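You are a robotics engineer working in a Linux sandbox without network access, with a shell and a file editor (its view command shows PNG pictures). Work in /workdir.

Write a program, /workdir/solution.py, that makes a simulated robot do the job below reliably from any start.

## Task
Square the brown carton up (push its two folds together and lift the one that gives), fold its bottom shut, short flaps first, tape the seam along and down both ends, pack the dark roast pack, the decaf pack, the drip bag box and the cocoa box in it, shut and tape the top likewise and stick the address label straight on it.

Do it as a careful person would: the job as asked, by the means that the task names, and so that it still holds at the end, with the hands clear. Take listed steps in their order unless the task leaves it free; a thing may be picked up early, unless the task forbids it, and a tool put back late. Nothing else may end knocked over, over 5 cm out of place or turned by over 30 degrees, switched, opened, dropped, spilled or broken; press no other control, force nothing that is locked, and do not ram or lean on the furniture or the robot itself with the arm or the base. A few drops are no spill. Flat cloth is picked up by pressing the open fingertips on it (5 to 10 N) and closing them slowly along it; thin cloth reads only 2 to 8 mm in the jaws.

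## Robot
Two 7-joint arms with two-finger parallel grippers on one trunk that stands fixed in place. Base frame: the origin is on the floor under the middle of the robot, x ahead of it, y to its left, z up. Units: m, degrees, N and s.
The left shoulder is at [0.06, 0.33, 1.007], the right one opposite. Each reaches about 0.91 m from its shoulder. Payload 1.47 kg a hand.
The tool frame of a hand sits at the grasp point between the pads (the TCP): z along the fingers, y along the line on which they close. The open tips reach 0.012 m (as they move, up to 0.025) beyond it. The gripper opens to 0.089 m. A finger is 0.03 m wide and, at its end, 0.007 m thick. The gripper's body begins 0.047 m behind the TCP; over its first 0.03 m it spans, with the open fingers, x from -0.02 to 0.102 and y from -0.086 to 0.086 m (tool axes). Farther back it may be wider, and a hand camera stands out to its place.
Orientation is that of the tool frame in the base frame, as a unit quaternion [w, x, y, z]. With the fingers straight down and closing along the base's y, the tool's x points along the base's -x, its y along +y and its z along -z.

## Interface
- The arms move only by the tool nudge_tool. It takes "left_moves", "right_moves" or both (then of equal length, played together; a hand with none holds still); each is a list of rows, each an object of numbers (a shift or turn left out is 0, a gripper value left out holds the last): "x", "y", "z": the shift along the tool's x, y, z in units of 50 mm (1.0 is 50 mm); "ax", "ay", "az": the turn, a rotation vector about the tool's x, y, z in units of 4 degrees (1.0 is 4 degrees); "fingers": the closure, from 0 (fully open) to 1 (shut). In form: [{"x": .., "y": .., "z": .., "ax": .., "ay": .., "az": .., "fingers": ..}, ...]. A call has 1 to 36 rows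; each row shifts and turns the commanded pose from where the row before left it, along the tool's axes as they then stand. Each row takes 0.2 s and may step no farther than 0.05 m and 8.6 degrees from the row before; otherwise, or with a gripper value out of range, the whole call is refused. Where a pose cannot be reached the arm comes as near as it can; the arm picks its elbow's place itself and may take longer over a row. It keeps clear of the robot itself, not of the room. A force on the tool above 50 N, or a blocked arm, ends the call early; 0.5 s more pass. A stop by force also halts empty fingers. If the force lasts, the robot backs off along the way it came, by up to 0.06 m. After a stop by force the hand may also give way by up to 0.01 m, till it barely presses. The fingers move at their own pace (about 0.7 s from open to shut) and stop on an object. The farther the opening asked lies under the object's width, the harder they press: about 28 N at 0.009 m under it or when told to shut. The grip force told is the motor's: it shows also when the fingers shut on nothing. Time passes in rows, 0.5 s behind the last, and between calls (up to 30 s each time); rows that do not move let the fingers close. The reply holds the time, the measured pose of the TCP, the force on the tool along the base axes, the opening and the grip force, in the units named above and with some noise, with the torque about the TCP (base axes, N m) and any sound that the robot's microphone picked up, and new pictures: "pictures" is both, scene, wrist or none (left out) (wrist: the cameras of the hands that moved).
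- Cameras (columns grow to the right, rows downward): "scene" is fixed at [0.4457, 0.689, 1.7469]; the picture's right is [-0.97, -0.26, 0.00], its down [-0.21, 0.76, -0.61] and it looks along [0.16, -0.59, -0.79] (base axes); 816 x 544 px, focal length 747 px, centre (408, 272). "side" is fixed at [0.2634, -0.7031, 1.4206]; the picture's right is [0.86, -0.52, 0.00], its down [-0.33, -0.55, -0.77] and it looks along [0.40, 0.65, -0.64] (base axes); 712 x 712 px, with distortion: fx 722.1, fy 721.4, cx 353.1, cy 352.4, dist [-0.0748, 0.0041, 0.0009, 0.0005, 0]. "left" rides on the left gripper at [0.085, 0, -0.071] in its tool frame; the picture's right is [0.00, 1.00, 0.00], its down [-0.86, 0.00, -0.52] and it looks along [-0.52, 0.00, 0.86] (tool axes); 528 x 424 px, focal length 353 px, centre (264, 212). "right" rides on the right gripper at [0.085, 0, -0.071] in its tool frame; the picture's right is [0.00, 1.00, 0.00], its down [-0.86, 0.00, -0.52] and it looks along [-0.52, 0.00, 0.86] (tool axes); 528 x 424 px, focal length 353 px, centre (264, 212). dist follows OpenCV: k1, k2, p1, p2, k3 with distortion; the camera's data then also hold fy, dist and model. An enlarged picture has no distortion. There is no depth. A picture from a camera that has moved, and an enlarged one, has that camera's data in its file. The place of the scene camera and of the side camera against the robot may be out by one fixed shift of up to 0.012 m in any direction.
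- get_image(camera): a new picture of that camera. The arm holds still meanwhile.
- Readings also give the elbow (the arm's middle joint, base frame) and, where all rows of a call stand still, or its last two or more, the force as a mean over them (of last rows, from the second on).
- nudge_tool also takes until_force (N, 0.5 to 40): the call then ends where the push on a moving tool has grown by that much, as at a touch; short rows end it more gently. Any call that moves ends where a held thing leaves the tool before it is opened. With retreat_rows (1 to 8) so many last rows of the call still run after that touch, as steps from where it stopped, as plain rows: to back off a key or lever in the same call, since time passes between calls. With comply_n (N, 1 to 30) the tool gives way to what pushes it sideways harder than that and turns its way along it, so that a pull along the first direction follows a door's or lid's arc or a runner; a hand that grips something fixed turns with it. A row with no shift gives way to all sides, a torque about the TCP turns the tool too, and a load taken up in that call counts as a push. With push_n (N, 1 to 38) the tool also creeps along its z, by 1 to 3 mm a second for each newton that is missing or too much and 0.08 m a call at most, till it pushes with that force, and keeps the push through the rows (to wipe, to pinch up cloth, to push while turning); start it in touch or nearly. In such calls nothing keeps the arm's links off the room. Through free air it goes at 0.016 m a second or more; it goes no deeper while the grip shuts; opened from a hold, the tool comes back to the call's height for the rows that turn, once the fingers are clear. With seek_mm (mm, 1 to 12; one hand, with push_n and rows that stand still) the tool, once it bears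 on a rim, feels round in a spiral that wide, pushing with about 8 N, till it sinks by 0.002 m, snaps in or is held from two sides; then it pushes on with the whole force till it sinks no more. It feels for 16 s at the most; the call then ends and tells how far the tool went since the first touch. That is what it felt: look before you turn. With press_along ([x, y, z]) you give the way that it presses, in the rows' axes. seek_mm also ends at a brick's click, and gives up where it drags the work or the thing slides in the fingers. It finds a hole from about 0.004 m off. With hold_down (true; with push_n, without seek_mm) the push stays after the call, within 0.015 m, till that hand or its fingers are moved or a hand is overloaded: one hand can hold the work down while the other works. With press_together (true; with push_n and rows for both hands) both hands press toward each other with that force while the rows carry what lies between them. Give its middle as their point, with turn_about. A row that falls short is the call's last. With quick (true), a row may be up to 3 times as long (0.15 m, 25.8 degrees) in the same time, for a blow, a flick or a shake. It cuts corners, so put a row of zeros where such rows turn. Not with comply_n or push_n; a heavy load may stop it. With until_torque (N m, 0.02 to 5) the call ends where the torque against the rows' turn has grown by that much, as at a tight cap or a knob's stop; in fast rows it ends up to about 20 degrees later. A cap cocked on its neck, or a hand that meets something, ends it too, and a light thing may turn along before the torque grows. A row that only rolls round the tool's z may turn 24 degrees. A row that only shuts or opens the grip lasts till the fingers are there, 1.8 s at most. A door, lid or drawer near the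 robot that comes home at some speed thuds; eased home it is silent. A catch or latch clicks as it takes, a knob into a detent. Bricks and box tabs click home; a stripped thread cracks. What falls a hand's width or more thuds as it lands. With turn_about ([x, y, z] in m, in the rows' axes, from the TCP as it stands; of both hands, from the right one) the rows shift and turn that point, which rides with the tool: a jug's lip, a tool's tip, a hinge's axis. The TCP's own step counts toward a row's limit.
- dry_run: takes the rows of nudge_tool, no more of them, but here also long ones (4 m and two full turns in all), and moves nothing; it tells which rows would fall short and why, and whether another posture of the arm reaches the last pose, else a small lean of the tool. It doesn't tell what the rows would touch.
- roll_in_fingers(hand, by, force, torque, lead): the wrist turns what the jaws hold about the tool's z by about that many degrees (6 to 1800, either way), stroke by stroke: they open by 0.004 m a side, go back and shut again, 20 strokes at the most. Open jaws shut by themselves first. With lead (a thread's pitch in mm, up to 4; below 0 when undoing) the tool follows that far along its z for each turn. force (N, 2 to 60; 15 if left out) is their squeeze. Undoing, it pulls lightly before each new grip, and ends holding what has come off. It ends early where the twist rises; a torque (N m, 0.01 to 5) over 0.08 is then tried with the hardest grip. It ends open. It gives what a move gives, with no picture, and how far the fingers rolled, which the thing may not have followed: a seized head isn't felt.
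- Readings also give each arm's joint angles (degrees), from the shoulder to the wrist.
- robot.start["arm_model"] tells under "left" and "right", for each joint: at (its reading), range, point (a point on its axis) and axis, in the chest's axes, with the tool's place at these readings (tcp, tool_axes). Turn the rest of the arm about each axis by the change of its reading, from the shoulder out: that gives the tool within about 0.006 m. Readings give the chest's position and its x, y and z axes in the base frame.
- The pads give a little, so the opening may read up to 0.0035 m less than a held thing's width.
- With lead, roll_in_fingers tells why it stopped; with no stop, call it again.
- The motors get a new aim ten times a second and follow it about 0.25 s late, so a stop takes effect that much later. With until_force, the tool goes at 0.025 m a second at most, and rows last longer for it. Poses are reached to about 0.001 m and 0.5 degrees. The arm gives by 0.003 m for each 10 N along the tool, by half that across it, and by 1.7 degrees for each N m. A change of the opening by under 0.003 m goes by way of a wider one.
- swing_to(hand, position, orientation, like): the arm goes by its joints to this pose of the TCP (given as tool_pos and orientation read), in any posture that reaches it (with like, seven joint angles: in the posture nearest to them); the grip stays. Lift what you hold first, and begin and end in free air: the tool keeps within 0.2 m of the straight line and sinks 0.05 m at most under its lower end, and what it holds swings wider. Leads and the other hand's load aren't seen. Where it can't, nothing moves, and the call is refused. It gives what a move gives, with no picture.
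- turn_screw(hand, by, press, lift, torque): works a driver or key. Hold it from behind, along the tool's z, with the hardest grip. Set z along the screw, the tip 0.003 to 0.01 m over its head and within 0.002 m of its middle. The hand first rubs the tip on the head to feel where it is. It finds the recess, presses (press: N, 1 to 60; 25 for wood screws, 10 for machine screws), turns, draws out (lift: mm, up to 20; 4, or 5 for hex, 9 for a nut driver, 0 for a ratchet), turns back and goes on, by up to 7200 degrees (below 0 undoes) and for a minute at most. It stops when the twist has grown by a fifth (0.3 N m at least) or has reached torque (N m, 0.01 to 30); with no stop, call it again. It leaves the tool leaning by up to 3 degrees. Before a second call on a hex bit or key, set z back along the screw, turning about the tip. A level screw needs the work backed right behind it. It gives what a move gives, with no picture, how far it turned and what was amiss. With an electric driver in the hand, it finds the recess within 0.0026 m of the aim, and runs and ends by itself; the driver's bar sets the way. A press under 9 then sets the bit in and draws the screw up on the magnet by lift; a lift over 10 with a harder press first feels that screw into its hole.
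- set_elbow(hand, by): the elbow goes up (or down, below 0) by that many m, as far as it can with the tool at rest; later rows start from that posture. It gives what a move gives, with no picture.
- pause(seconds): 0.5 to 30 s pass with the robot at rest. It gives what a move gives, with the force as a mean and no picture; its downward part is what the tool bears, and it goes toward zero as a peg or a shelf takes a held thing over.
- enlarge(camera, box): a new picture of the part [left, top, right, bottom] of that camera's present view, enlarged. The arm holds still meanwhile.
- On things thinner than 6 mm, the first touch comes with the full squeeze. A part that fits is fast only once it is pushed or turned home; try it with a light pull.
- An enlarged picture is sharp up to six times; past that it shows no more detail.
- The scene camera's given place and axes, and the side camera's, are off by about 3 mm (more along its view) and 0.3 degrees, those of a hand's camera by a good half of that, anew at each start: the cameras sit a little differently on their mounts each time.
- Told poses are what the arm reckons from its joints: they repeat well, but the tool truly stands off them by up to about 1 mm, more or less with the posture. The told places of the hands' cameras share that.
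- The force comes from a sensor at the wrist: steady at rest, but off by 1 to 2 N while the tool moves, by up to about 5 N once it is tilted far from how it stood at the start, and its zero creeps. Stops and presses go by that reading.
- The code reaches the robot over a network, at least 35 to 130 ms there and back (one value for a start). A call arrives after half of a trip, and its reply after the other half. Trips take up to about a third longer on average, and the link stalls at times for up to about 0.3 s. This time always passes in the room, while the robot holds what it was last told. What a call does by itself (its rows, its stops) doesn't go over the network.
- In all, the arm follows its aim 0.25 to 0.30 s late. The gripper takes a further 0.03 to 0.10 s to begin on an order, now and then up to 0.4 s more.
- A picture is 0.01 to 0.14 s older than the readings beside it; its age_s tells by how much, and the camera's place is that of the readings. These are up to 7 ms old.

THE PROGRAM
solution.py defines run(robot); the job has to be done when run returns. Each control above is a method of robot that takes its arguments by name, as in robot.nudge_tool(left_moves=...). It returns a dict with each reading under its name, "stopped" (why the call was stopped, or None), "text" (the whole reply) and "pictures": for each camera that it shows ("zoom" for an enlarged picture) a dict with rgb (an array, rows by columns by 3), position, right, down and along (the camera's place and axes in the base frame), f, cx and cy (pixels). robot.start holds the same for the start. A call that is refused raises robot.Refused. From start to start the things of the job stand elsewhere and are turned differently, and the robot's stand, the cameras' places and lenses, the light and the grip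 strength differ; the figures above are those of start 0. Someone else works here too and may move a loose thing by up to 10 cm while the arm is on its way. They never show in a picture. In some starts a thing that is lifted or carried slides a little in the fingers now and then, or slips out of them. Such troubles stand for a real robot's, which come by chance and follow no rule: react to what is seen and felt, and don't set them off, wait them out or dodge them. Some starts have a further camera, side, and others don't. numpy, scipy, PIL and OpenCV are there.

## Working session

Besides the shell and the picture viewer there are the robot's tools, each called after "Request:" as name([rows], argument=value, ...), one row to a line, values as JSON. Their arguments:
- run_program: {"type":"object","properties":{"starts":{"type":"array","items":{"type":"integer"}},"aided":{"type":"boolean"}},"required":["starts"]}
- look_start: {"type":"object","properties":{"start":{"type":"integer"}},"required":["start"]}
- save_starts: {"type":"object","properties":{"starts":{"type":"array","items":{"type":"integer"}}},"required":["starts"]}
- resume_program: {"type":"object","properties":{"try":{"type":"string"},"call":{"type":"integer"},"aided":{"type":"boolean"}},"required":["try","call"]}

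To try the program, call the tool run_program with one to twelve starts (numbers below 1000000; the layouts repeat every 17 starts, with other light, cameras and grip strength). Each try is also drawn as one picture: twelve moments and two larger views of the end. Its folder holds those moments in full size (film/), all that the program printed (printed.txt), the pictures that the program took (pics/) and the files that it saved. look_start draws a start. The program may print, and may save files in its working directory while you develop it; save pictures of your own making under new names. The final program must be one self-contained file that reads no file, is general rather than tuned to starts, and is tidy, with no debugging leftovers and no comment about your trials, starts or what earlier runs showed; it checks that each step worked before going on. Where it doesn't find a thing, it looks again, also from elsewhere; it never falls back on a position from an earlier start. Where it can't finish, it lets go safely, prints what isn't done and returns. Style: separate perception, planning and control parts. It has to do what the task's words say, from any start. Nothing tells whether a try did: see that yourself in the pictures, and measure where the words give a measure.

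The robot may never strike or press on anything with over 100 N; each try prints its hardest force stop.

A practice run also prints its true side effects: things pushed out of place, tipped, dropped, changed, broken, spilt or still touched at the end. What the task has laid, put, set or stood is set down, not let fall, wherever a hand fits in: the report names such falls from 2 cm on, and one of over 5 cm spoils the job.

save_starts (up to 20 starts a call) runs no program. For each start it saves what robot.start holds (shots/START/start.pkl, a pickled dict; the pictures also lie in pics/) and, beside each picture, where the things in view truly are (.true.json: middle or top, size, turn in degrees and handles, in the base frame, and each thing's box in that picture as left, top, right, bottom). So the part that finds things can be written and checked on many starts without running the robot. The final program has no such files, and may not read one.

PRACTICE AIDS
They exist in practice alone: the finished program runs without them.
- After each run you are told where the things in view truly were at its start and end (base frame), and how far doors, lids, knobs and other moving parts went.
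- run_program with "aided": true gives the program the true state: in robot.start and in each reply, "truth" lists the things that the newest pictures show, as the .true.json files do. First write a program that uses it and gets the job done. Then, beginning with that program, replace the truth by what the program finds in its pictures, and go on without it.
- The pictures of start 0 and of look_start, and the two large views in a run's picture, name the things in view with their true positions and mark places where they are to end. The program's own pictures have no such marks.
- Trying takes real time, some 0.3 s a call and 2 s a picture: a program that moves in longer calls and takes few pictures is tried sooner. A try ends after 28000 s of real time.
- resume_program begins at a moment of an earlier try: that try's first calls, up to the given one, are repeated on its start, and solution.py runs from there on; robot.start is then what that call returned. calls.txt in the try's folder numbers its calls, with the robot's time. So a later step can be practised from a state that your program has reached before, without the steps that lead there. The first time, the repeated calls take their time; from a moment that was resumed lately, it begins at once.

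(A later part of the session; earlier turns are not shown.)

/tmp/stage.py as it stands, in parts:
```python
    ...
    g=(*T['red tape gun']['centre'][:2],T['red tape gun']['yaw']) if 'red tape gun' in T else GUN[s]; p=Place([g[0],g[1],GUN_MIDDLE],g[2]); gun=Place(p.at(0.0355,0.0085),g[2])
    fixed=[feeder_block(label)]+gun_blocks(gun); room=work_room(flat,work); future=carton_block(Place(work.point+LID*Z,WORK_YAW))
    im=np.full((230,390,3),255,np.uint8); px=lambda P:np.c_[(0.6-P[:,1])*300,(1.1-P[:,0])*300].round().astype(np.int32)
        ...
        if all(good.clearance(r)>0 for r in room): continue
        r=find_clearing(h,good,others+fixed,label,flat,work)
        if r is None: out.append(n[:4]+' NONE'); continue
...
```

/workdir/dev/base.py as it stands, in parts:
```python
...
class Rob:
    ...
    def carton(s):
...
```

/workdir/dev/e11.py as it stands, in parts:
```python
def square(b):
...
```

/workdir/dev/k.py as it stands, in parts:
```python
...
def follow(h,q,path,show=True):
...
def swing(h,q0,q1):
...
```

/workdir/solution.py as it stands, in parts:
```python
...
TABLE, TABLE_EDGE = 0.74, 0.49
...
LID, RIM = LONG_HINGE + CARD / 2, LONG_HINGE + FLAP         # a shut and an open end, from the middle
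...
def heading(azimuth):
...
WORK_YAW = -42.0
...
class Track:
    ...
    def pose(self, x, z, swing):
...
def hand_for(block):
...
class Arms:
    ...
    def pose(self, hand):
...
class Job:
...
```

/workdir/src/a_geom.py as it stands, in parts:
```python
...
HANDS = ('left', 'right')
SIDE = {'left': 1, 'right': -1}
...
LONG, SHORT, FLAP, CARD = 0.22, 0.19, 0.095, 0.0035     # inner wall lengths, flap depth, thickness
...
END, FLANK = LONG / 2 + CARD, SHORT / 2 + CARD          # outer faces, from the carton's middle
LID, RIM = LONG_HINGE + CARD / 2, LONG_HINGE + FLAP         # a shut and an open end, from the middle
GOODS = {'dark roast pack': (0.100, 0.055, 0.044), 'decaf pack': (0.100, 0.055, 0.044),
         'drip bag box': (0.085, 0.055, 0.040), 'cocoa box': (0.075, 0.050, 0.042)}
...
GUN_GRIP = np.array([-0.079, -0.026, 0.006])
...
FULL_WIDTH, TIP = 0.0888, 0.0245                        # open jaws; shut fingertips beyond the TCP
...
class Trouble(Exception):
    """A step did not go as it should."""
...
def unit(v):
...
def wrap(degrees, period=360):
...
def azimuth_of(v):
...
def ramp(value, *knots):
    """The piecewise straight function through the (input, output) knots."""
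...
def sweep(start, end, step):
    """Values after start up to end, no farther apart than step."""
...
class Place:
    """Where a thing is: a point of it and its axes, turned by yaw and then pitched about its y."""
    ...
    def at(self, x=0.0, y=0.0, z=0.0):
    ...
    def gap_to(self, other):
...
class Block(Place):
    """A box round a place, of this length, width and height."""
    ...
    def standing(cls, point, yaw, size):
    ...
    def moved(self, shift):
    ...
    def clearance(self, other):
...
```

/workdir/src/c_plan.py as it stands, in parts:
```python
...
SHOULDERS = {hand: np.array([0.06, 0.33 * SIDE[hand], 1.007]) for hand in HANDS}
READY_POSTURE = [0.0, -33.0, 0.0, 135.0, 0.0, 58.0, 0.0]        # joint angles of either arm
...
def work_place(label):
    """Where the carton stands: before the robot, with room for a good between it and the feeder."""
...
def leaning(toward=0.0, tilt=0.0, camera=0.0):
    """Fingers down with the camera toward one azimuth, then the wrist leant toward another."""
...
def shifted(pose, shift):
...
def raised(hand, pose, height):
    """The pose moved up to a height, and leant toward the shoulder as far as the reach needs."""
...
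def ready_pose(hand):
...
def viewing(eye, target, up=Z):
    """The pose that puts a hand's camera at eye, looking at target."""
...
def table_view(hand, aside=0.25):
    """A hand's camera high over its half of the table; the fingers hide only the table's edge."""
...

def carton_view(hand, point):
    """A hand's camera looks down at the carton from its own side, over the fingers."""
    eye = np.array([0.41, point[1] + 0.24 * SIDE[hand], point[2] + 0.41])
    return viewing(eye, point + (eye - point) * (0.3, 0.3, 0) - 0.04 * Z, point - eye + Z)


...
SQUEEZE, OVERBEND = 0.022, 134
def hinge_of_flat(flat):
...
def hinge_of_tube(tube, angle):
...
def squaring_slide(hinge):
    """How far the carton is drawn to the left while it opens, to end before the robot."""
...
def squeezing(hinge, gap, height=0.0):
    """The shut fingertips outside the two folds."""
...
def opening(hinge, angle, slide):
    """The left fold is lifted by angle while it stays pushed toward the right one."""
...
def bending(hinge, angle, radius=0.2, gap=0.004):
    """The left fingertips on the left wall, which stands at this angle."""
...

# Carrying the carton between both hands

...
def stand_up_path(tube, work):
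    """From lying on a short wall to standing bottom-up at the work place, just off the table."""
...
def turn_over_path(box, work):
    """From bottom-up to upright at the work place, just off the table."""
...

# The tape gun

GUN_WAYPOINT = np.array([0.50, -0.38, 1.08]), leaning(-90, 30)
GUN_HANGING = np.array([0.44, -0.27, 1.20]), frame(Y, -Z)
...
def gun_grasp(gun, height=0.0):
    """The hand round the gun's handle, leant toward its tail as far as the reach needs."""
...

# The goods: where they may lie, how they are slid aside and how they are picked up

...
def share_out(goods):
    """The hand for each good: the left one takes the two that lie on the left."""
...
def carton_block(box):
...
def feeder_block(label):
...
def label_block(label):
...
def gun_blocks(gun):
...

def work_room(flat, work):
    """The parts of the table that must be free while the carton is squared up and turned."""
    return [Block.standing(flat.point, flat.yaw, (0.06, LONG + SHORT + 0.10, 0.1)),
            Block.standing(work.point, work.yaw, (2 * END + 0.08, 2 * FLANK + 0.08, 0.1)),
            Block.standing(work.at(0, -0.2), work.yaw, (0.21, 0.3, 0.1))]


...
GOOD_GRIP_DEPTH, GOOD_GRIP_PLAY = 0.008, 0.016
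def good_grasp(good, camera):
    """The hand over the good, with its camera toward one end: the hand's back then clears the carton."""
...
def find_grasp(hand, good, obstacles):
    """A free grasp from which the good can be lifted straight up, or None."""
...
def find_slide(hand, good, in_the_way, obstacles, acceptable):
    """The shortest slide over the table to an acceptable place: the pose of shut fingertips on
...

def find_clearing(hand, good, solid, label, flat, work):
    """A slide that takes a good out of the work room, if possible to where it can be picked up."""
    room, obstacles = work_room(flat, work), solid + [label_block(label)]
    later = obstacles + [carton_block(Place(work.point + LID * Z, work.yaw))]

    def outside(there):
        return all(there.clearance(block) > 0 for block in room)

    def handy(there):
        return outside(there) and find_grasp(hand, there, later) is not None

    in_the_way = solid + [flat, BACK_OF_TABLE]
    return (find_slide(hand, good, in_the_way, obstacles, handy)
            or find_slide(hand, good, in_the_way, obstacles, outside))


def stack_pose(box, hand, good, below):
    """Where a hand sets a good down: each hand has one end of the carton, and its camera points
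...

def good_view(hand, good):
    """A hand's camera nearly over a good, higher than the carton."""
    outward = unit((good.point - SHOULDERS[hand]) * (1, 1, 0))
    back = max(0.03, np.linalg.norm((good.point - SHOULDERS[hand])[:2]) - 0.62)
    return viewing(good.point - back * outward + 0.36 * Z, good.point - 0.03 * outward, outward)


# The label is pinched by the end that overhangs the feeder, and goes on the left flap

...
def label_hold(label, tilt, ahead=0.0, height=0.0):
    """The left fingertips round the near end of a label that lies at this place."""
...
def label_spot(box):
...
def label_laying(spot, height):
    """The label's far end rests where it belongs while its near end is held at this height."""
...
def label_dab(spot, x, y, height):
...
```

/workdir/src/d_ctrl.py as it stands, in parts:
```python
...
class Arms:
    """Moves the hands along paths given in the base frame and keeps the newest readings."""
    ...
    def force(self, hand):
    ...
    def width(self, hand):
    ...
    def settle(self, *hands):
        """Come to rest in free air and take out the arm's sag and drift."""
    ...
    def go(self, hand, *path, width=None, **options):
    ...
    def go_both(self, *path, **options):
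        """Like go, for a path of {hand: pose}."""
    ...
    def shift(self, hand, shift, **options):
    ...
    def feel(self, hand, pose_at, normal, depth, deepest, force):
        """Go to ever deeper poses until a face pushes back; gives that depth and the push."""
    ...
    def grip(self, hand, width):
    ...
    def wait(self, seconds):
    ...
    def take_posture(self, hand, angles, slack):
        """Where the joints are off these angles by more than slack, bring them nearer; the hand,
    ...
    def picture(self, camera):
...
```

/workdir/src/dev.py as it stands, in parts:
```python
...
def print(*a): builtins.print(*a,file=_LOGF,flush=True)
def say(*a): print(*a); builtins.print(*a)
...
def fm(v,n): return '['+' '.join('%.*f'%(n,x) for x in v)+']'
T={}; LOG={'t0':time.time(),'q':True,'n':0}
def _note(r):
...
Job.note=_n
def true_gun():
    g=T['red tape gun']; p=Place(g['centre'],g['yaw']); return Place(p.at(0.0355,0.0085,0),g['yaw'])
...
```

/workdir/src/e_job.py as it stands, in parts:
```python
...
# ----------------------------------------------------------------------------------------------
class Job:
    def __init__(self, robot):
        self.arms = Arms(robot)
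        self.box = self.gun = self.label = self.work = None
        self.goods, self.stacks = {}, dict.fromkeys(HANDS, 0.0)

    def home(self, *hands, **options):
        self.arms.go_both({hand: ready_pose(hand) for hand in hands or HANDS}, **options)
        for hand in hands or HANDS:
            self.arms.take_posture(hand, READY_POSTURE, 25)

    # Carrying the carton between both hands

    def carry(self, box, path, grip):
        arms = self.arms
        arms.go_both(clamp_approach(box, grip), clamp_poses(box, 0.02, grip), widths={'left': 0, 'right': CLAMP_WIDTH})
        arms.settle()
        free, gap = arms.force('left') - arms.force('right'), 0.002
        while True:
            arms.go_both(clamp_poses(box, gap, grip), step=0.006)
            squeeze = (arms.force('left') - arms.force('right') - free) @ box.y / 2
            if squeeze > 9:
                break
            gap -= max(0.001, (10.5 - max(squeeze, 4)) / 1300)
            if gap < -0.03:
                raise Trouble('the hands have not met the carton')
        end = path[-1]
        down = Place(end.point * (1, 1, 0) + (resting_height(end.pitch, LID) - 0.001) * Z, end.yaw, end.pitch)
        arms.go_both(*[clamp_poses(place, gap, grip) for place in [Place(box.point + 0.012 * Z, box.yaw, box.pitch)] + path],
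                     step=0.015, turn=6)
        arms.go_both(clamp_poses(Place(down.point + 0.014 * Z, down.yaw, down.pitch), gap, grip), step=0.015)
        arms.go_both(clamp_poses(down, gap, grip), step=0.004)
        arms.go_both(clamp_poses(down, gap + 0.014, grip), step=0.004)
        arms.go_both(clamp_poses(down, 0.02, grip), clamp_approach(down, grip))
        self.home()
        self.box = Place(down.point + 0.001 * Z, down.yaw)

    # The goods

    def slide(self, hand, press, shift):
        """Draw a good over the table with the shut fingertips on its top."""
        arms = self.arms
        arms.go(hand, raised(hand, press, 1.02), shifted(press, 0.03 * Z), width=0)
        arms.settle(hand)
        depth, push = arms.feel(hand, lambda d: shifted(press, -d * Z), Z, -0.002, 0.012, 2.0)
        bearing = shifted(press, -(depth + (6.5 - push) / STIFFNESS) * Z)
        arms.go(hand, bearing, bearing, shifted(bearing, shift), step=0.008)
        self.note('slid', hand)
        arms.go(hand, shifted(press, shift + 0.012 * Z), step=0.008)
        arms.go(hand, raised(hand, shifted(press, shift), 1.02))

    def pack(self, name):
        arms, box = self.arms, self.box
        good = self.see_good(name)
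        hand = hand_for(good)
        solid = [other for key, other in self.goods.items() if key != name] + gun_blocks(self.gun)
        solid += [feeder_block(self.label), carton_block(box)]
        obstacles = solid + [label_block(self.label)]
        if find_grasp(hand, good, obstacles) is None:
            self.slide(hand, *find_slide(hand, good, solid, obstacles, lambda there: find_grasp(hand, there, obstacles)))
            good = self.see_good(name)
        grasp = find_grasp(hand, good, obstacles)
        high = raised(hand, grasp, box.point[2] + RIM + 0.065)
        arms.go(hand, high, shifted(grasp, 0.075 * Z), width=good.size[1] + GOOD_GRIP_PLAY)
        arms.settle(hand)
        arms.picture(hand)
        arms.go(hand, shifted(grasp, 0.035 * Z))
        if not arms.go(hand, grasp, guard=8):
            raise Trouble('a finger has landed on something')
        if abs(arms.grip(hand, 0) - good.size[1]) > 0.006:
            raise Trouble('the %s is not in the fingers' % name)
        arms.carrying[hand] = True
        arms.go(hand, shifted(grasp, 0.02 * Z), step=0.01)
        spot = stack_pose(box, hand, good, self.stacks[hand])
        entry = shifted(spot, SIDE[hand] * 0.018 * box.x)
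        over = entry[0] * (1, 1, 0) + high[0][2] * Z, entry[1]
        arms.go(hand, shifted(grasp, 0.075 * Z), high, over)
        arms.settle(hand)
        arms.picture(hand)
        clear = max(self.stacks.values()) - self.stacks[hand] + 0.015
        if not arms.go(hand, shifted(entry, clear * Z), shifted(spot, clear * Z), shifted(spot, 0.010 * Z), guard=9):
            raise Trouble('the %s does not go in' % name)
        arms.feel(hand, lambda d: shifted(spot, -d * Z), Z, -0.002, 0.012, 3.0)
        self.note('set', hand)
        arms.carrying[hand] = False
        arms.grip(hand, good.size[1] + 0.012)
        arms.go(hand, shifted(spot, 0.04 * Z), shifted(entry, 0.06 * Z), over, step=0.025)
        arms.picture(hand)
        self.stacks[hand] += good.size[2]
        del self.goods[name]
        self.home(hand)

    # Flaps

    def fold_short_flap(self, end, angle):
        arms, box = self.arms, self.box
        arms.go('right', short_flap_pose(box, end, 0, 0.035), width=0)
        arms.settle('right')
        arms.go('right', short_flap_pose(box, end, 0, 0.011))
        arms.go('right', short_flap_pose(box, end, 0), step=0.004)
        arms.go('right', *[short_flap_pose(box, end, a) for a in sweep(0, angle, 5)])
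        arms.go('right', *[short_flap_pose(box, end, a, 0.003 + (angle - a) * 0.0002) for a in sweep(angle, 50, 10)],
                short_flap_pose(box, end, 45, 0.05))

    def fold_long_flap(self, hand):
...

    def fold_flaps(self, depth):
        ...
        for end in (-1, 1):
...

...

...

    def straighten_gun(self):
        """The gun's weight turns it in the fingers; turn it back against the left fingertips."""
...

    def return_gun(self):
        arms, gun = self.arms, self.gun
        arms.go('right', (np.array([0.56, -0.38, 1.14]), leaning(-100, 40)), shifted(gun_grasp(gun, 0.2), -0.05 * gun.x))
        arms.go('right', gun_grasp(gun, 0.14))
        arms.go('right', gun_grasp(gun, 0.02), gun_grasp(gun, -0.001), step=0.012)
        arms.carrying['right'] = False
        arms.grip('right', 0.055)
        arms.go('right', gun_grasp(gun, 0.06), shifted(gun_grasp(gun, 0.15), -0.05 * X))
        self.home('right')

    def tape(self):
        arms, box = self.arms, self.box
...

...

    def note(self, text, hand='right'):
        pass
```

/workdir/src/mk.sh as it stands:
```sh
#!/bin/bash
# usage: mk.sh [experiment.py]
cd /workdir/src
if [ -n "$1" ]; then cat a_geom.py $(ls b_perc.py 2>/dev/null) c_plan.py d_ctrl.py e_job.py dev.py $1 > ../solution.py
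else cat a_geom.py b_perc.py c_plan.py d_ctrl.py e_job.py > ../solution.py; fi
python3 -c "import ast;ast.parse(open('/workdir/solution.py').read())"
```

View /tmp/a.png

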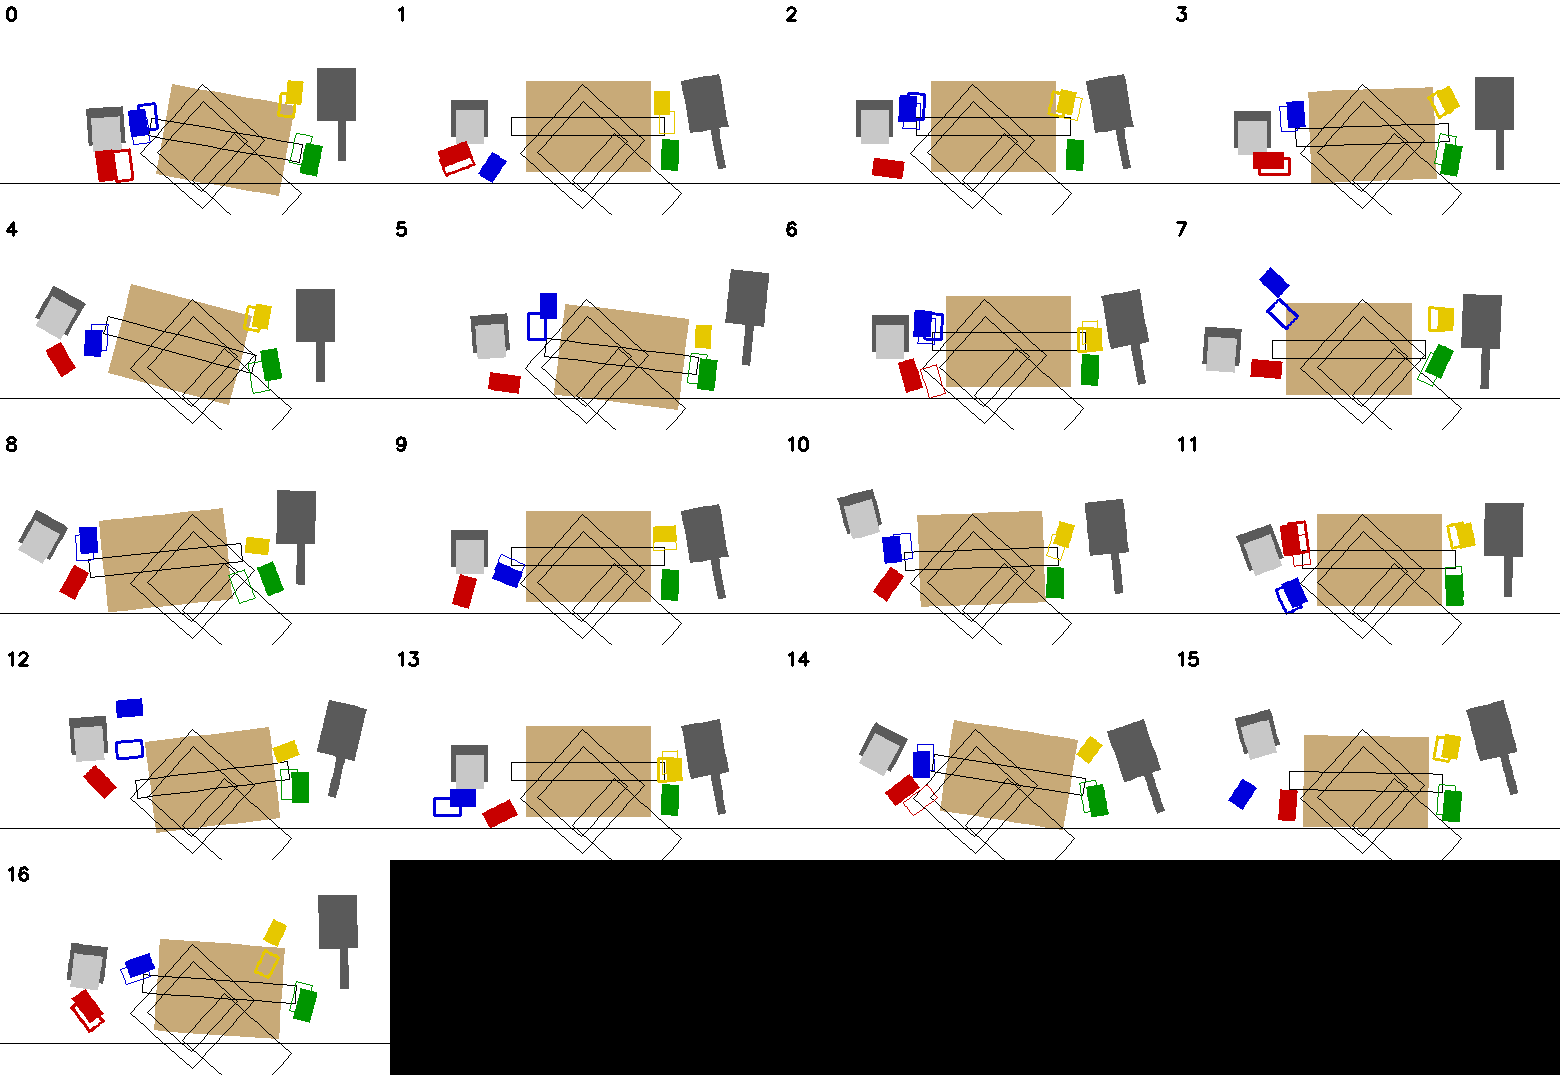

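```bash
cd /workdir/src; python3 - <<'EOF'
s=open('c_plan.py').read()
s=s.replace('''def work_room(flat, work):
    """The parts of the table that must be free while the carton is squared up and turned."""
    return [Block.standing(flat.point, flat.yaw, (0.06, LONG + SHORT + 0.10, 0.1)),
''','''def work_room(flat, work, gun):
    """The parts of the table that must be free to square up and turn the carton and to take the gun."""
    return [Block.standing(flat.point, flat.yaw, (0.06, LONG + SHORT + 0.10, 0.1)),
            Block.standing(gun.at(*GUN_GRIP), gun.yaw, (0.05, 0.10, 0.1)),
''')
s=s.replace('''def find_clearing(hand, good, solid, label, flat, work):''','''def find_clearing(hand, good, solid, label, flat, work, room):''')
s=s.replace('''    room, obstacles = work_room(flat, work), solid + [label_block(label)]
''','''    obstacles = solid + [label_block(label)]
''')
open('c_plan.py','w').write(s)
s=open('../dev/stage.py').read()
open('../dev/stage.py','w').write(s.replace("work_room(flat,work)","work_room(flat,work,gun)").replace("label,flat,work)","label,flat,work,room)"))

s=open('e_job.py').read()
head=s[:s.index("class Job:")]
carry=s[s.index("    # Carrying the carton between"):s.index("    # The goods")]
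slide=s[s.index("    def slide("):s.index("    def pack(")]
flaps=s[s.index("    # Flaps"):s.index("    # The tape gun")]
gun=s[s.index("    def straighten_gun"):s.index("    def return_gun")]
tape=s[s.index("    def tape("):s.index("    def note(")]
open('e_job.py','w').write(head+'''class Job:
    def __init__(self, robot):
        self.arms = Arms(robot)
        self.flat = self.box = self.gun = self.label = self.work = None
        self.goods, self.hand_for, self.stacks = {}, {}, dict.fromkeys(HANDS, 0.0)

    def home(self, *hands, **options):
        self.arms.go_both({hand: ready_pose(hand) for hand in hands or HANDS}, **options)
        for hand in hands or HANDS:
            self.arms.take_posture(hand, READY_POSTURE, 25)

    # Looking

    def view(self, hand):
        return View(self.arms.picture(hand), self.arms.width(hand))

    def look(self, what, find, *viewpoints):
        """Go to one viewpoint ({hand: pose}) after the other until find sees the thing."""
        for poses in viewpoints:
            self.arms.go_both(poses, widths=dict.fromkeys(poses, FULL_WIDTH))
            found = find([self.view(hand) for hand in poses])
            if found is not None:
                return found
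        raise Trouble('%s cannot be found' % what)

    def survey(self):
        for hand in sorted(HANDS, key=lambda hand: SIDE[hand] * self.arms.aim[hand][0][1]):
            self.arms.swing(hand, table_view(hand), READY_POSTURE)
        views = []

        def find(new_views):
            views.extend(new_views)
            found = [find_flat(views), find_gun(views), find_label(views)] + [find_good(views, name) for name in GOODS]
            return None if None in found else found

        self.flat, self.gun, self.label, *goods = self.look('a thing of the job', find, *table_views(*HANDS))
        self.goods = dict(zip(GOODS, goods))
        self.hand_for, self.work = share_out(self.goods), work_place(self.label)

    def see_good(self, name):
        hand = self.hand_for[name]
        self.goods[name] = self.look('the ' + name, lambda views: find_good(views, name),
                                     {hand: close_view(hand, self.goods[name].point)}, *table_views(hand))
        return self.goods[name]

    def see_gun(self):
        self.gun = self.look('the tape gun', find_gun, {'right': close_view('right', self.gun.at(-0.03))},
                             *table_views('right'))

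    def see_carton(self, shape, hands=HANDS):
        near = self.box.point * (1, 1, 0) + shape.middle * Z
        self.box = self.look('the carton', lambda views: find_carton(views, self.box, shape),
                             {hand: carton_view(hand, near) for hand in hands}, *table_views(*hands))
        return self.box

    def solids(self, but):
        """What stands on the table, but for one good and the carton."""
        return ([good for name, good in self.goods.items() if name != but]
                + gun_blocks(self.gun) + [feeder_block(self.label)])

    # Squaring up

    def make_room(self):
        """Slide the goods away from where the hands and the carton have to go."""
        def in_the_way():
            return [name for name, good in self.goods.items() if min(good.clearance(block) for block in room) < -0.002]

        room = work_room(self.flat, self.work, self.gun)
        for _ in range(3):
            for name in in_the_way():
                good, hand = self.see_good(name), self.hand_for[name]
                slide = find_clearing(hand, good, self.solids(name), self.label, self.flat, self.work, room)
                if slide is not None and name in in_the_way():
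                    self.slide(hand, *slide)
                    self.see_good(name)
        if in_the_way():
            raise Trouble('the %s is in the way' % in_the_way()[0])

    def lift_fold(self, hinge):
        """Push the folds together and begin to lift the left one; True if it gives."""
        arms = self.arms
        arms.go_both(squeezing(hinge, 0.02, 0.25), squeezing(hinge, 0.012, 0.06), widths=dict.fromkeys(HANDS, 0))
        arms.settle()
        arms.go_both(squeezing(hinge, 0.01, 0.015))
        arms.go_both(squeezing(hinge, 0.01), step=0.005)
        free = arms.force('left') - arms.force('right')
        arms.go_both(squeezing(hinge, -SQUEEZE), step=0.002)
        self.note('squeeze %.1f' % ((arms.force('left') - arms.force('right') - free) @ hinge.y / 2))
        arms.go_both(*[opening(hinge, angle, 0) for angle in sweep(0, 10, 1)])
        self.note('squeeze %.1f' % ((arms.force('left') - arms.force('right') - free) @ hinge.y / 2))
        if (arms.force('left') - arms.force('right') - free) @ hinge.y / 2 > 8:
            return True
        arms.go_both(squeezing(hinge, 0.02, 0.06), squeezing(hinge, 0.02, 0.25))
        return False

    def overbend(self, hinge, path, seconds):
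        """Hold the walls well past square, so that they spring back to square."""
        self.arms.go('left', *path)
        self.arms.wait(seconds)
        self.arms.go('left', *[bending(hinge, angle) for angle in sweep(OVERBEND, 62, 4)],
                     shifted(bending(hinge, 62), 0.08 * (Y + Z)))
        self.home()
        self.box = Place(hinge.at(0, -SHORT / 2, END), hinge.yaw, -90)
        self.see_carton(TUBE)

    def square_up(self):
        arms = self.arms
        for _ in range(3):
            self.make_room()
            self.flat = self.look('the flat carton', find_flat, *table_views(*HANDS, asides=(0.2, 0.3)))
            hinge = hinge_of_flat(self.flat)
            if self.lift_fold(hinge):
                break
        else:
            raise Trouble('the fold does not give')
        slide = squaring_slide(hinge)
        arms.go_both(*[opening(hinge, angle, slide) for angle in sweep(10, 96, 2.5)])
        arms.go('right', *[shifted(arms.aim['right'], up * Z - aside * hinge.y)
                           for aside, up in ((0.03, 0.01), (0.06, 0.08), (0.14, 0.22))], step=0.025)
        hinge = Place(hinge.at(0, slide), hinge.yaw)
        self.overbend(hinge, [bending(hinge, angle, ramp(angle, (113, 0.222), (124, 0.2)), ramp(angle, (110, 0), (115, 0.004)))
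                              for angle in sweep(96, OVERBEND, 2.5)], 18)
        for seconds in (10, 25):
            if self.box.skew < -4:
                hinge = hinge_of_tube(self.box, 90 + self.box.skew)
                arms.go('left', shifted(bending(hinge, 75 + self.box.skew), 0.08 * (Y + Z)), width=0)
                self.overbend(hinge, [bending(hinge, angle) for angle in sweep(72 + self.box.skew, OVERBEND, 3)], seconds)
        if abs(self.box.skew) > 9:
            raise Trouble('the carton is not square')

'''+carry+'''    def stand_up(self):
        self.carry(self.box, stand_up_path(self.box, self.work), (0.025, -0.01))

    def turn_over(self):
        self.carry(self.see_carton(BOTTOM_SHUT), turn_over_path(self.box, self.work), (0, -0.02))

    # The goods

'''+slide+'''    def reach_good(self, name):
        """Bring the open hand over a good, which is first slid free if need be; gives the grasp."""
        arms, hand = self.arms, self.hand_for[name]
        solid = self.solids(name) + [carton_block(self.box)]
        obstacles = solid + [label_block(self.label)]
        for _ in range(6):
            good = self.see_good(name)
            grasp = find_grasp(hand, good, obstacles)
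            if grasp is None:
                slide = find_slide(hand, good, solid, obstacles, lambda there: find_grasp(hand, there, obstacles))
                if slide is None:
                    break
                self.slide(hand, *slide)
                self.goods[name] = good.moved(slide[1])
                continue
            arms.go(hand, self.over_carton(hand, grasp), shifted(grasp, 0.075 * Z), width=good.size[1] + GOOD_GRIP_PLAY)
            arms.settle(hand)
            near = find_good([self.view(hand)], name)
            if near is not None and near.gap_to(good) < 0.012:
                self.goods[name] = near
                return good_grasp(near, azimuth_of(grasp[1][:, 0]) + wrap(near.yaw - good.yaw, 180))
            arms.go(hand, self.over_carton(hand, grasp))
        raise Trouble('the %s cannot be reached' % name)

    def over_carton(self, hand, pose):
        return raised(hand, pose, self.box.point[2] + RIM + 0.065)

    def pick(self, name):
        arms, hand = self.arms, self.hand_for[name]
        for _ in range(3):
            grasp = self.reach_good(name)
            arms.go(hand, shifted(grasp, 0.035 * Z))
            if arms.go(hand, grasp, guard=8) and abs(arms.grip(hand, 0) - self.goods[name].size[1]) < 0.006:
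                arms.carrying[hand] = True
                arms.go(hand, shifted(grasp, 0.02 * Z), step=0.01)
                arms.go(hand, shifted(grasp, 0.075 * Z), self.over_carton(hand, grasp))
                return
            arms.grip(hand, self.goods[name].size[1] + GOOD_GRIP_PLAY)
            arms.go(hand, shifted(grasp, 0.075 * Z), self.over_carton(hand, grasp))
        raise Trouble('the %s cannot be picked up' % name)

    def put_in(self, name):
        arms, box, hand, good = self.arms, self.box, self.hand_for[name], self.goods[name]
        spot = stack_pose(box, hand, good, self.stacks[hand])
        entry = shifted(spot, SIDE[hand] * 0.018 * box.x)
        over = self.over_carton(hand, entry)
        arms.go(hand, over)
        arms.settle(hand)
        self.view(hand)
        clear = max(self.stacks.values()) - self.stacks[hand] + 0.015
        if not arms.go(hand, shifted(entry, clear * Z), shifted(spot, clear * Z), shifted(spot, 0.010 * Z), guard=9):
            raise Trouble('the %s does not go in' % name)
        arms.feel(hand, lambda d: shifted(spot, -d * Z), Z, -0.002, 0.012, 3.0)
        arms.carrying[hand] = False
        arms.grip(hand, good.size[1] + 0.012)
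        arms.go(hand, shifted(spot, 0.04 * Z), shifted(entry, 0.06 * Z), over, step=0.025)
        self.view(hand)
        self.stacks[hand] += good.size[2]

    def pack(self, name):
        self.see_carton(TOP_OPEN)
        self.pick(name)
        self.put_in(name)
        del self.goods[name]
        self.home(self.hand_for[name])

'''+flaps+'''    def fold_bottom(self):
        self.see_carton(BOTTOM_OPEN)
        self.fold_flaps(98)

    def fold_top(self):
        self.see_carton(TOP_OPEN)
        self.fold_flaps(96)

    # The tape gun

    def take_gun(self):
        arms = self.arms
        self.see_gun()
        gun = self.gun
        arms.go('right', gun_grasp(gun, 0.15), gun_grasp(gun, 0.07), width=0.055)
        arms.settle('right')
        self.view('right')
        arms.go('right', gun_grasp(gun), step=0.02)
        if not 0.017 < arms.grip('right', 0) < 0.027:
            raise Trouble('the gun is not in the fingers')
        arms.carrying['right'] = True
        arms.go('right', gun_grasp(gun, 0.02), shifted(gun_grasp(gun, 0.2), -0.05 * gun.x), step=0.02)
        arms.go('right', GUN_WAYPOINT, GUN_HANGING)
        self.straighten_gun()

'''+gun+'''    def return_gun(self):
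        arms, gun = self.arms, self.gun
        arms.go('right', (np.array([0.56, -0.38, 1.14]), leaning(-100, 40)), shifted(gun_grasp(gun, 0.2), -0.05 * gun.x))
        arms.go('right', gun_grasp(gun, 0.14))
        arms.go('right', gun_grasp(gun, 0.02), gun_grasp(gun, -0.001), step=0.012)
        arms.carrying['right'] = False
        arms.grip('right', 0.055)
        arms.go('right', gun_grasp(gun, 0.06), gun_grasp(gun, 0.15))
        self.home('right')

'''+tape+'''    def seal(self, folded, shut):
        self.see_carton(folded)
        self.take_gun()
        self.tape()
        self.return_gun()
        self.see_carton(shut)
        self.arms.go_both(tape_views(self.box))
        self.view('left'), self.view('right')
        self.home()

    # The label

    def stick_label(self):
        arms = self.arms
        spot = label_spot(self.see_carton(TOP_SHUT))
        self.home('right')
        label = self.label = self.look('the label', find_label, {'left': close_view('left', self.label.point)},
                                       *table_views('left'))
        arms.go('left', (np.array([0.60, 0.34, 1.02]), leaning(180, 70)), label_hold(label, 22, -0.04, 0.12),
                label_hold(label, 20, -0.04, 0.003), width=0.028)
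        arms.settle('left')
        arms.go('left', label_hold(label, 17, 0, 0.003), step=0.01)
        arms.grip('left', 0.008)
        arms.grip('left', 0)
        arms.go('left', label_hold(label, 17, 0, 0.012), label_hold(label, 17, -0.01, 0.05), step=0.005)
        arms.go('left', label_hold(label, 17, -0.02, 0.16), label_laying(spot, 0.12), label_laying(spot, 0.065), step=0.02)
        arms.settle('left')
        self.view('left')
        arms.go('left', *[label_laying(spot, height) for height in sweep(0.065, 0.012, 0.004)])
        arms.go('right', label_dab(spot, 0.035, 0, 0.12), label_dab(spot, 0.035, 0, 0.03), width=0)
        arms.settle('right')
        depth, _ = arms.feel('right', lambda d: label_dab(spot, 0.035, 0, -d), Z, 0.0, 0.02, 5)

        def dab(x, y):
            arms.go('right', shifted(arms.aim['right'], (depth + 0.01) * Z), label_dab(spot, x, y, 0.01),
                    label_dab(spot, x, y, -depth), step=0.008)

        dab(0, 0)
        arms.grip('left', 0.008)
        arms.shift('left', 0.003 * Z - 0.03 * spot.x, step=0.003)
        arms.shift('left', 0.06 * Z - 0.03 * spot.x)
        self.home('left')
        for x, y in ((-1, 0), (-1, 1), (0, 1), (1, 1), (1, -1), (0, -1), (-1, -1)):
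            dab(0.037 * x, 0.03 * y)
        arms.shift('right', 0.08 * Z)
        self.home('right')
        self.see_carton(TOP_SHUT)
        self.home()

    def note(self, text, hand='right'):
        pass

    def steps(self):
        return ([('finding the things', self.survey),
                 ('squaring the carton up', self.square_up),
                 ('standing it bottom-up', self.stand_up),
                 ('folding its bottom shut', self.fold_bottom),
                 ('taping its bottom', lambda: self.seal(BOTTOM_FOLDED, BOTTOM_SHUT)),
                 ('turning it over', self.turn_over)]
                + [('packing the ' + name, lambda name=name: self.pack(name)) for name in GOODS]
                + [('folding its top shut', self.fold_top),
                   ('taping its top', lambda: self.seal(TOP_FOLDED, TOP_SHUT)),
                   ('sticking the label on', self.stick_label)])
''')
s=open('c_plan.py').read()
s=s.replace('''def carton_view(hand''','''def table_views(*hands, asides=(0.25, 0.45, 0.12)):
    return [{hand: table_view(hand, aside) for hand in hands} for aside in asides]


def close_view(hand, point):
    """A hand's camera nearly over a point, higher than the carton."""
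    outward = unit((point - SHOULDERS[hand]) * (1, 1, 0))
    back = max(0.03, np.linalg.norm((point - SHOULDERS[hand])[:2]) - 0.62)
    eye = (point - back * outward) * (1, 1, 0) + 1.15 * Z
    return viewing(eye, point - 0.02 * outward, outward)


def tape_views(box):
    """Each hand's camera looks at one end wall."""
    return {'left': viewing(box.at(-0.30, 0.06, 0.30), box.at(-0.13, 0, 0)),
            'right': viewing(box.at(0.22, -0.22, 0.30), box.at(0.11, 0, 0))}


def carton_view(hand''',1)
old=s[s.index("def good_view"):s.index("# The label is pinched")]
s=s.replace(old,'')
open('c_plan.py','w').write(s)
EOF
python3 ../dev/stage.py | grep -c NONE; cat > /tmp/t.py <<'EOF'
exec(open('/workdir/dev/k.py').read())
for h in HANDS:
    q=near(h,ready_pose(h),READY_POSTURE)[0]; print(h,q)
    P=[]
    for z in(0.891,0.797):
        b=Place((0.612,-0.04,z),-42); P+=[carton_view(h,b.point),tape_views(b)[h],ready_pose(h)]
    follow(h,q,P)
EOF
python3 /tmp/t.py
```

```text
0
left [  0.981 -33.073   3.393 134.992   0.51   58.083   3.957]
[0.419 0.189 1.191] [ 35 -53 -19 145  21  38 -44] el [-0.098  0.462  1.222] 
[0.44  0.185 1.083] [ 53 -53 -42 155  27  26 -71] el [-0.039  0.52   1.213] 
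[0.45 0.3  1.08] [  1 -33   4 135   1  58   4] el [-0.056  0.328  1.281] 
[0.419 0.189 1.097] [ 40 -56 -25 159  21  25 -50] el [-0.092  0.484  1.212] 
[0.44  0.185 0.989] [ 64 -56 -60 163  22  12 -80] el [0.003 0.554 1.194] 
[0.45 0.3  1.08] [  1 -33   3 135   0  58   4] el [-0.056  0.329  1.281] 
right [  0.98  -33.087   3.388 135.018   0.514  58.07    3.958]
[ 0.419 -0.269  1.191] [ 31 -57 -28 142  18  48 -52] el [-0.115 -0.466  1.206] 
[ 0.639 -0.313  1.087] [101 -52 -95 100  21  58 -90] el [ 0.154 -0.55   1.184] 
[ 0.45 -0.3   1.08] [ 14 -33  -7 135  -7  58  10] el [-0.052 -0.364  1.281] 
[ 0.419 -0.269  1.097] [ 40 -66 -42 157   0  35 -46] el [-0.109 -0.52   1.162] 
[ 0.639 -0.313  0.993] [100 -72 -93 106  -2  49 -84] el [ 0.161 -0.596  1.094] 
[ 0.45 -0.3   1.08] [ 25 -34 -15 135 -14  60  16] el [-0.047 -0.394  1.278] 
```

```bash
cd /workdir/src; python3 - <<'EOF'
s=open('dev.py').read()
s=s[:s.index("def true_gun():")]
s+='''def fresh(n,k=4): return n in T and T[n]['clock']>=LOG['n']-k
def true_gun(views=None):
    if not fresh('red tape gun',8): return None
    g=T['red tape gun']; p=Place(g['centre'],g['yaw']); return Place(p.at(0.0355,0.0085,0),g['yaw'])
def true_flat(views=None):
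    c=T['brown carton']; return Block.standing(np.array(c['centre'])+0.095*heading(c['yaw']),c['yaw']+90,(0.302,0.414,0.012))
def true_label(views=None): return Place(T['address label']['centre'],T['address label']['yaw']+90)
def true_good(views,name): t=T[name]; return Block.standing(t['centre'],t['yaw'],GOODS[name])
def true_carton(views,guess,shape):
    c=T['brown carton']; ang=[T[n]['now'] if n!='back wall' else 180-T[n]['now'] for n in('left wall','right wall','back wall') if fresh(n)]
    skew=(ang[0]-90) if ang else 0
    if shape is TUBE:
        yaw=wrap(c['yaw']+90,180); b=Place(np.array(c['centre'])-0.0968*heading(yaw+90),yaw,-90); b.point[2]=TABLE+END; b.skew=skew; return b
    yaw=WORK_YAW+wrap(c['yaw']-WORK_YAW,180); p=Place(c['centre'],yaw)
    if fresh('back wall'): m=(np.array(c['centre'])+np.array(T['back wall']['centre']))/2
    else: m=min((p.at(0,s*0.0968,0) for s in(-1,1)),key=lambda q:np.linalg.norm((q-guess.point)[:2]))
    m[2]=shape.middle; b=Place(m,yaw); b.skew=skew; return b
if 'View' not in globals():
    class View:
        def __init__(s,*a): pass
    class Shape:
        def __init__(s,name,middle): s.name,s.middle=name,middle
    TUBE=Shape('TUBE',TABLE+END)
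    for n in('OPEN','FOLDED','SHUT'): globals()['BOTTOM_'+n]=Shape('BOTTOM_'+n,TABLE+RIM); globals()['TOP_'+n]=Shape('TOP_'+n,TABLE+LID)
    find_flat,find_gun,find_label,find_good,find_carton=true_flat,true_gun,true_label,true_good,true_carton
def shape_name(shape): return next(n for n,v in globals().items() if v is shape and n.isupper())
def _tagged(name,tag):
    f=getattr(Job,name)
    def g(s,*a,**k):
        old=LOG.get('tag'); LOG['tag']=tag(*a); print('   >',LOG['tag'])
        try: r=f(s,*a,**k)
        finally: LOG['tag']=old
        if isinstance(r,Place): print('   <',fm(r.point*1000,0),'%.1f'%r.yaw,'skew %.1f'%getattr(r,'skew',0))
        return r
    setattr(Job,name,g)
_tagged('see_good',lambda n:'good '+n); _tagged('see_gun',lambda:'gun'); _tagged('see_carton',lambda sh,*a:'carton '+shape_name(sh))
def do_steps(robot,first=0,last=99,prepare=None):
    _note(robot.start); j=Job(robot)
    if prepare: prepare(j)
    for k,(text,step) in list(enumerate(j.steps()))[first:last]:
        LOG['tag']=text; print('=== STEP',k,text,'call',LOG['n'])
        try: step()
        except Trouble as e:
            say('TROUBLE in',text,':',e,'call',LOG['n']); j.arms.picture('scene'); j.arms.picture('left'); j.arms.picture('right'); return j
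    say('done t%.0f wall %.0f'%(j.arms.readings['clock'],time.time()-LOG['t0'])); return j
'''
open('dev.py','w').write(s)
EOF
cat > x11.py <<'EOF'
def run(robot): do_steps(robot)
EOF
./mk.sh x11.py; python3 -m pyflakes ../solution.py 2>/dev/null | head; cat > ../dev/log.sh <<'EOF'
#!/bin/bash
# compact log: log.sh run_start from to width
grep -v '^      C' /workdir/runs/$1*/log.txt | sed -e 's/ q\[[^]]*\]//g; s/ el \[.*//; s/ dev \[[^]]*\] \[[^]]*\]//; s/; the commanded pose.*//' | paste -sd' ' | sed 's/ \([0-9]* \(t[0-9]\)\)/\n\1/g' | sed 's/  */ /g; s/\.[0-9]\/[0-9]*//' | cut -c1-${4:-170} | sed -n "$2,$3p"
EOF
```

```text
(no output)
```

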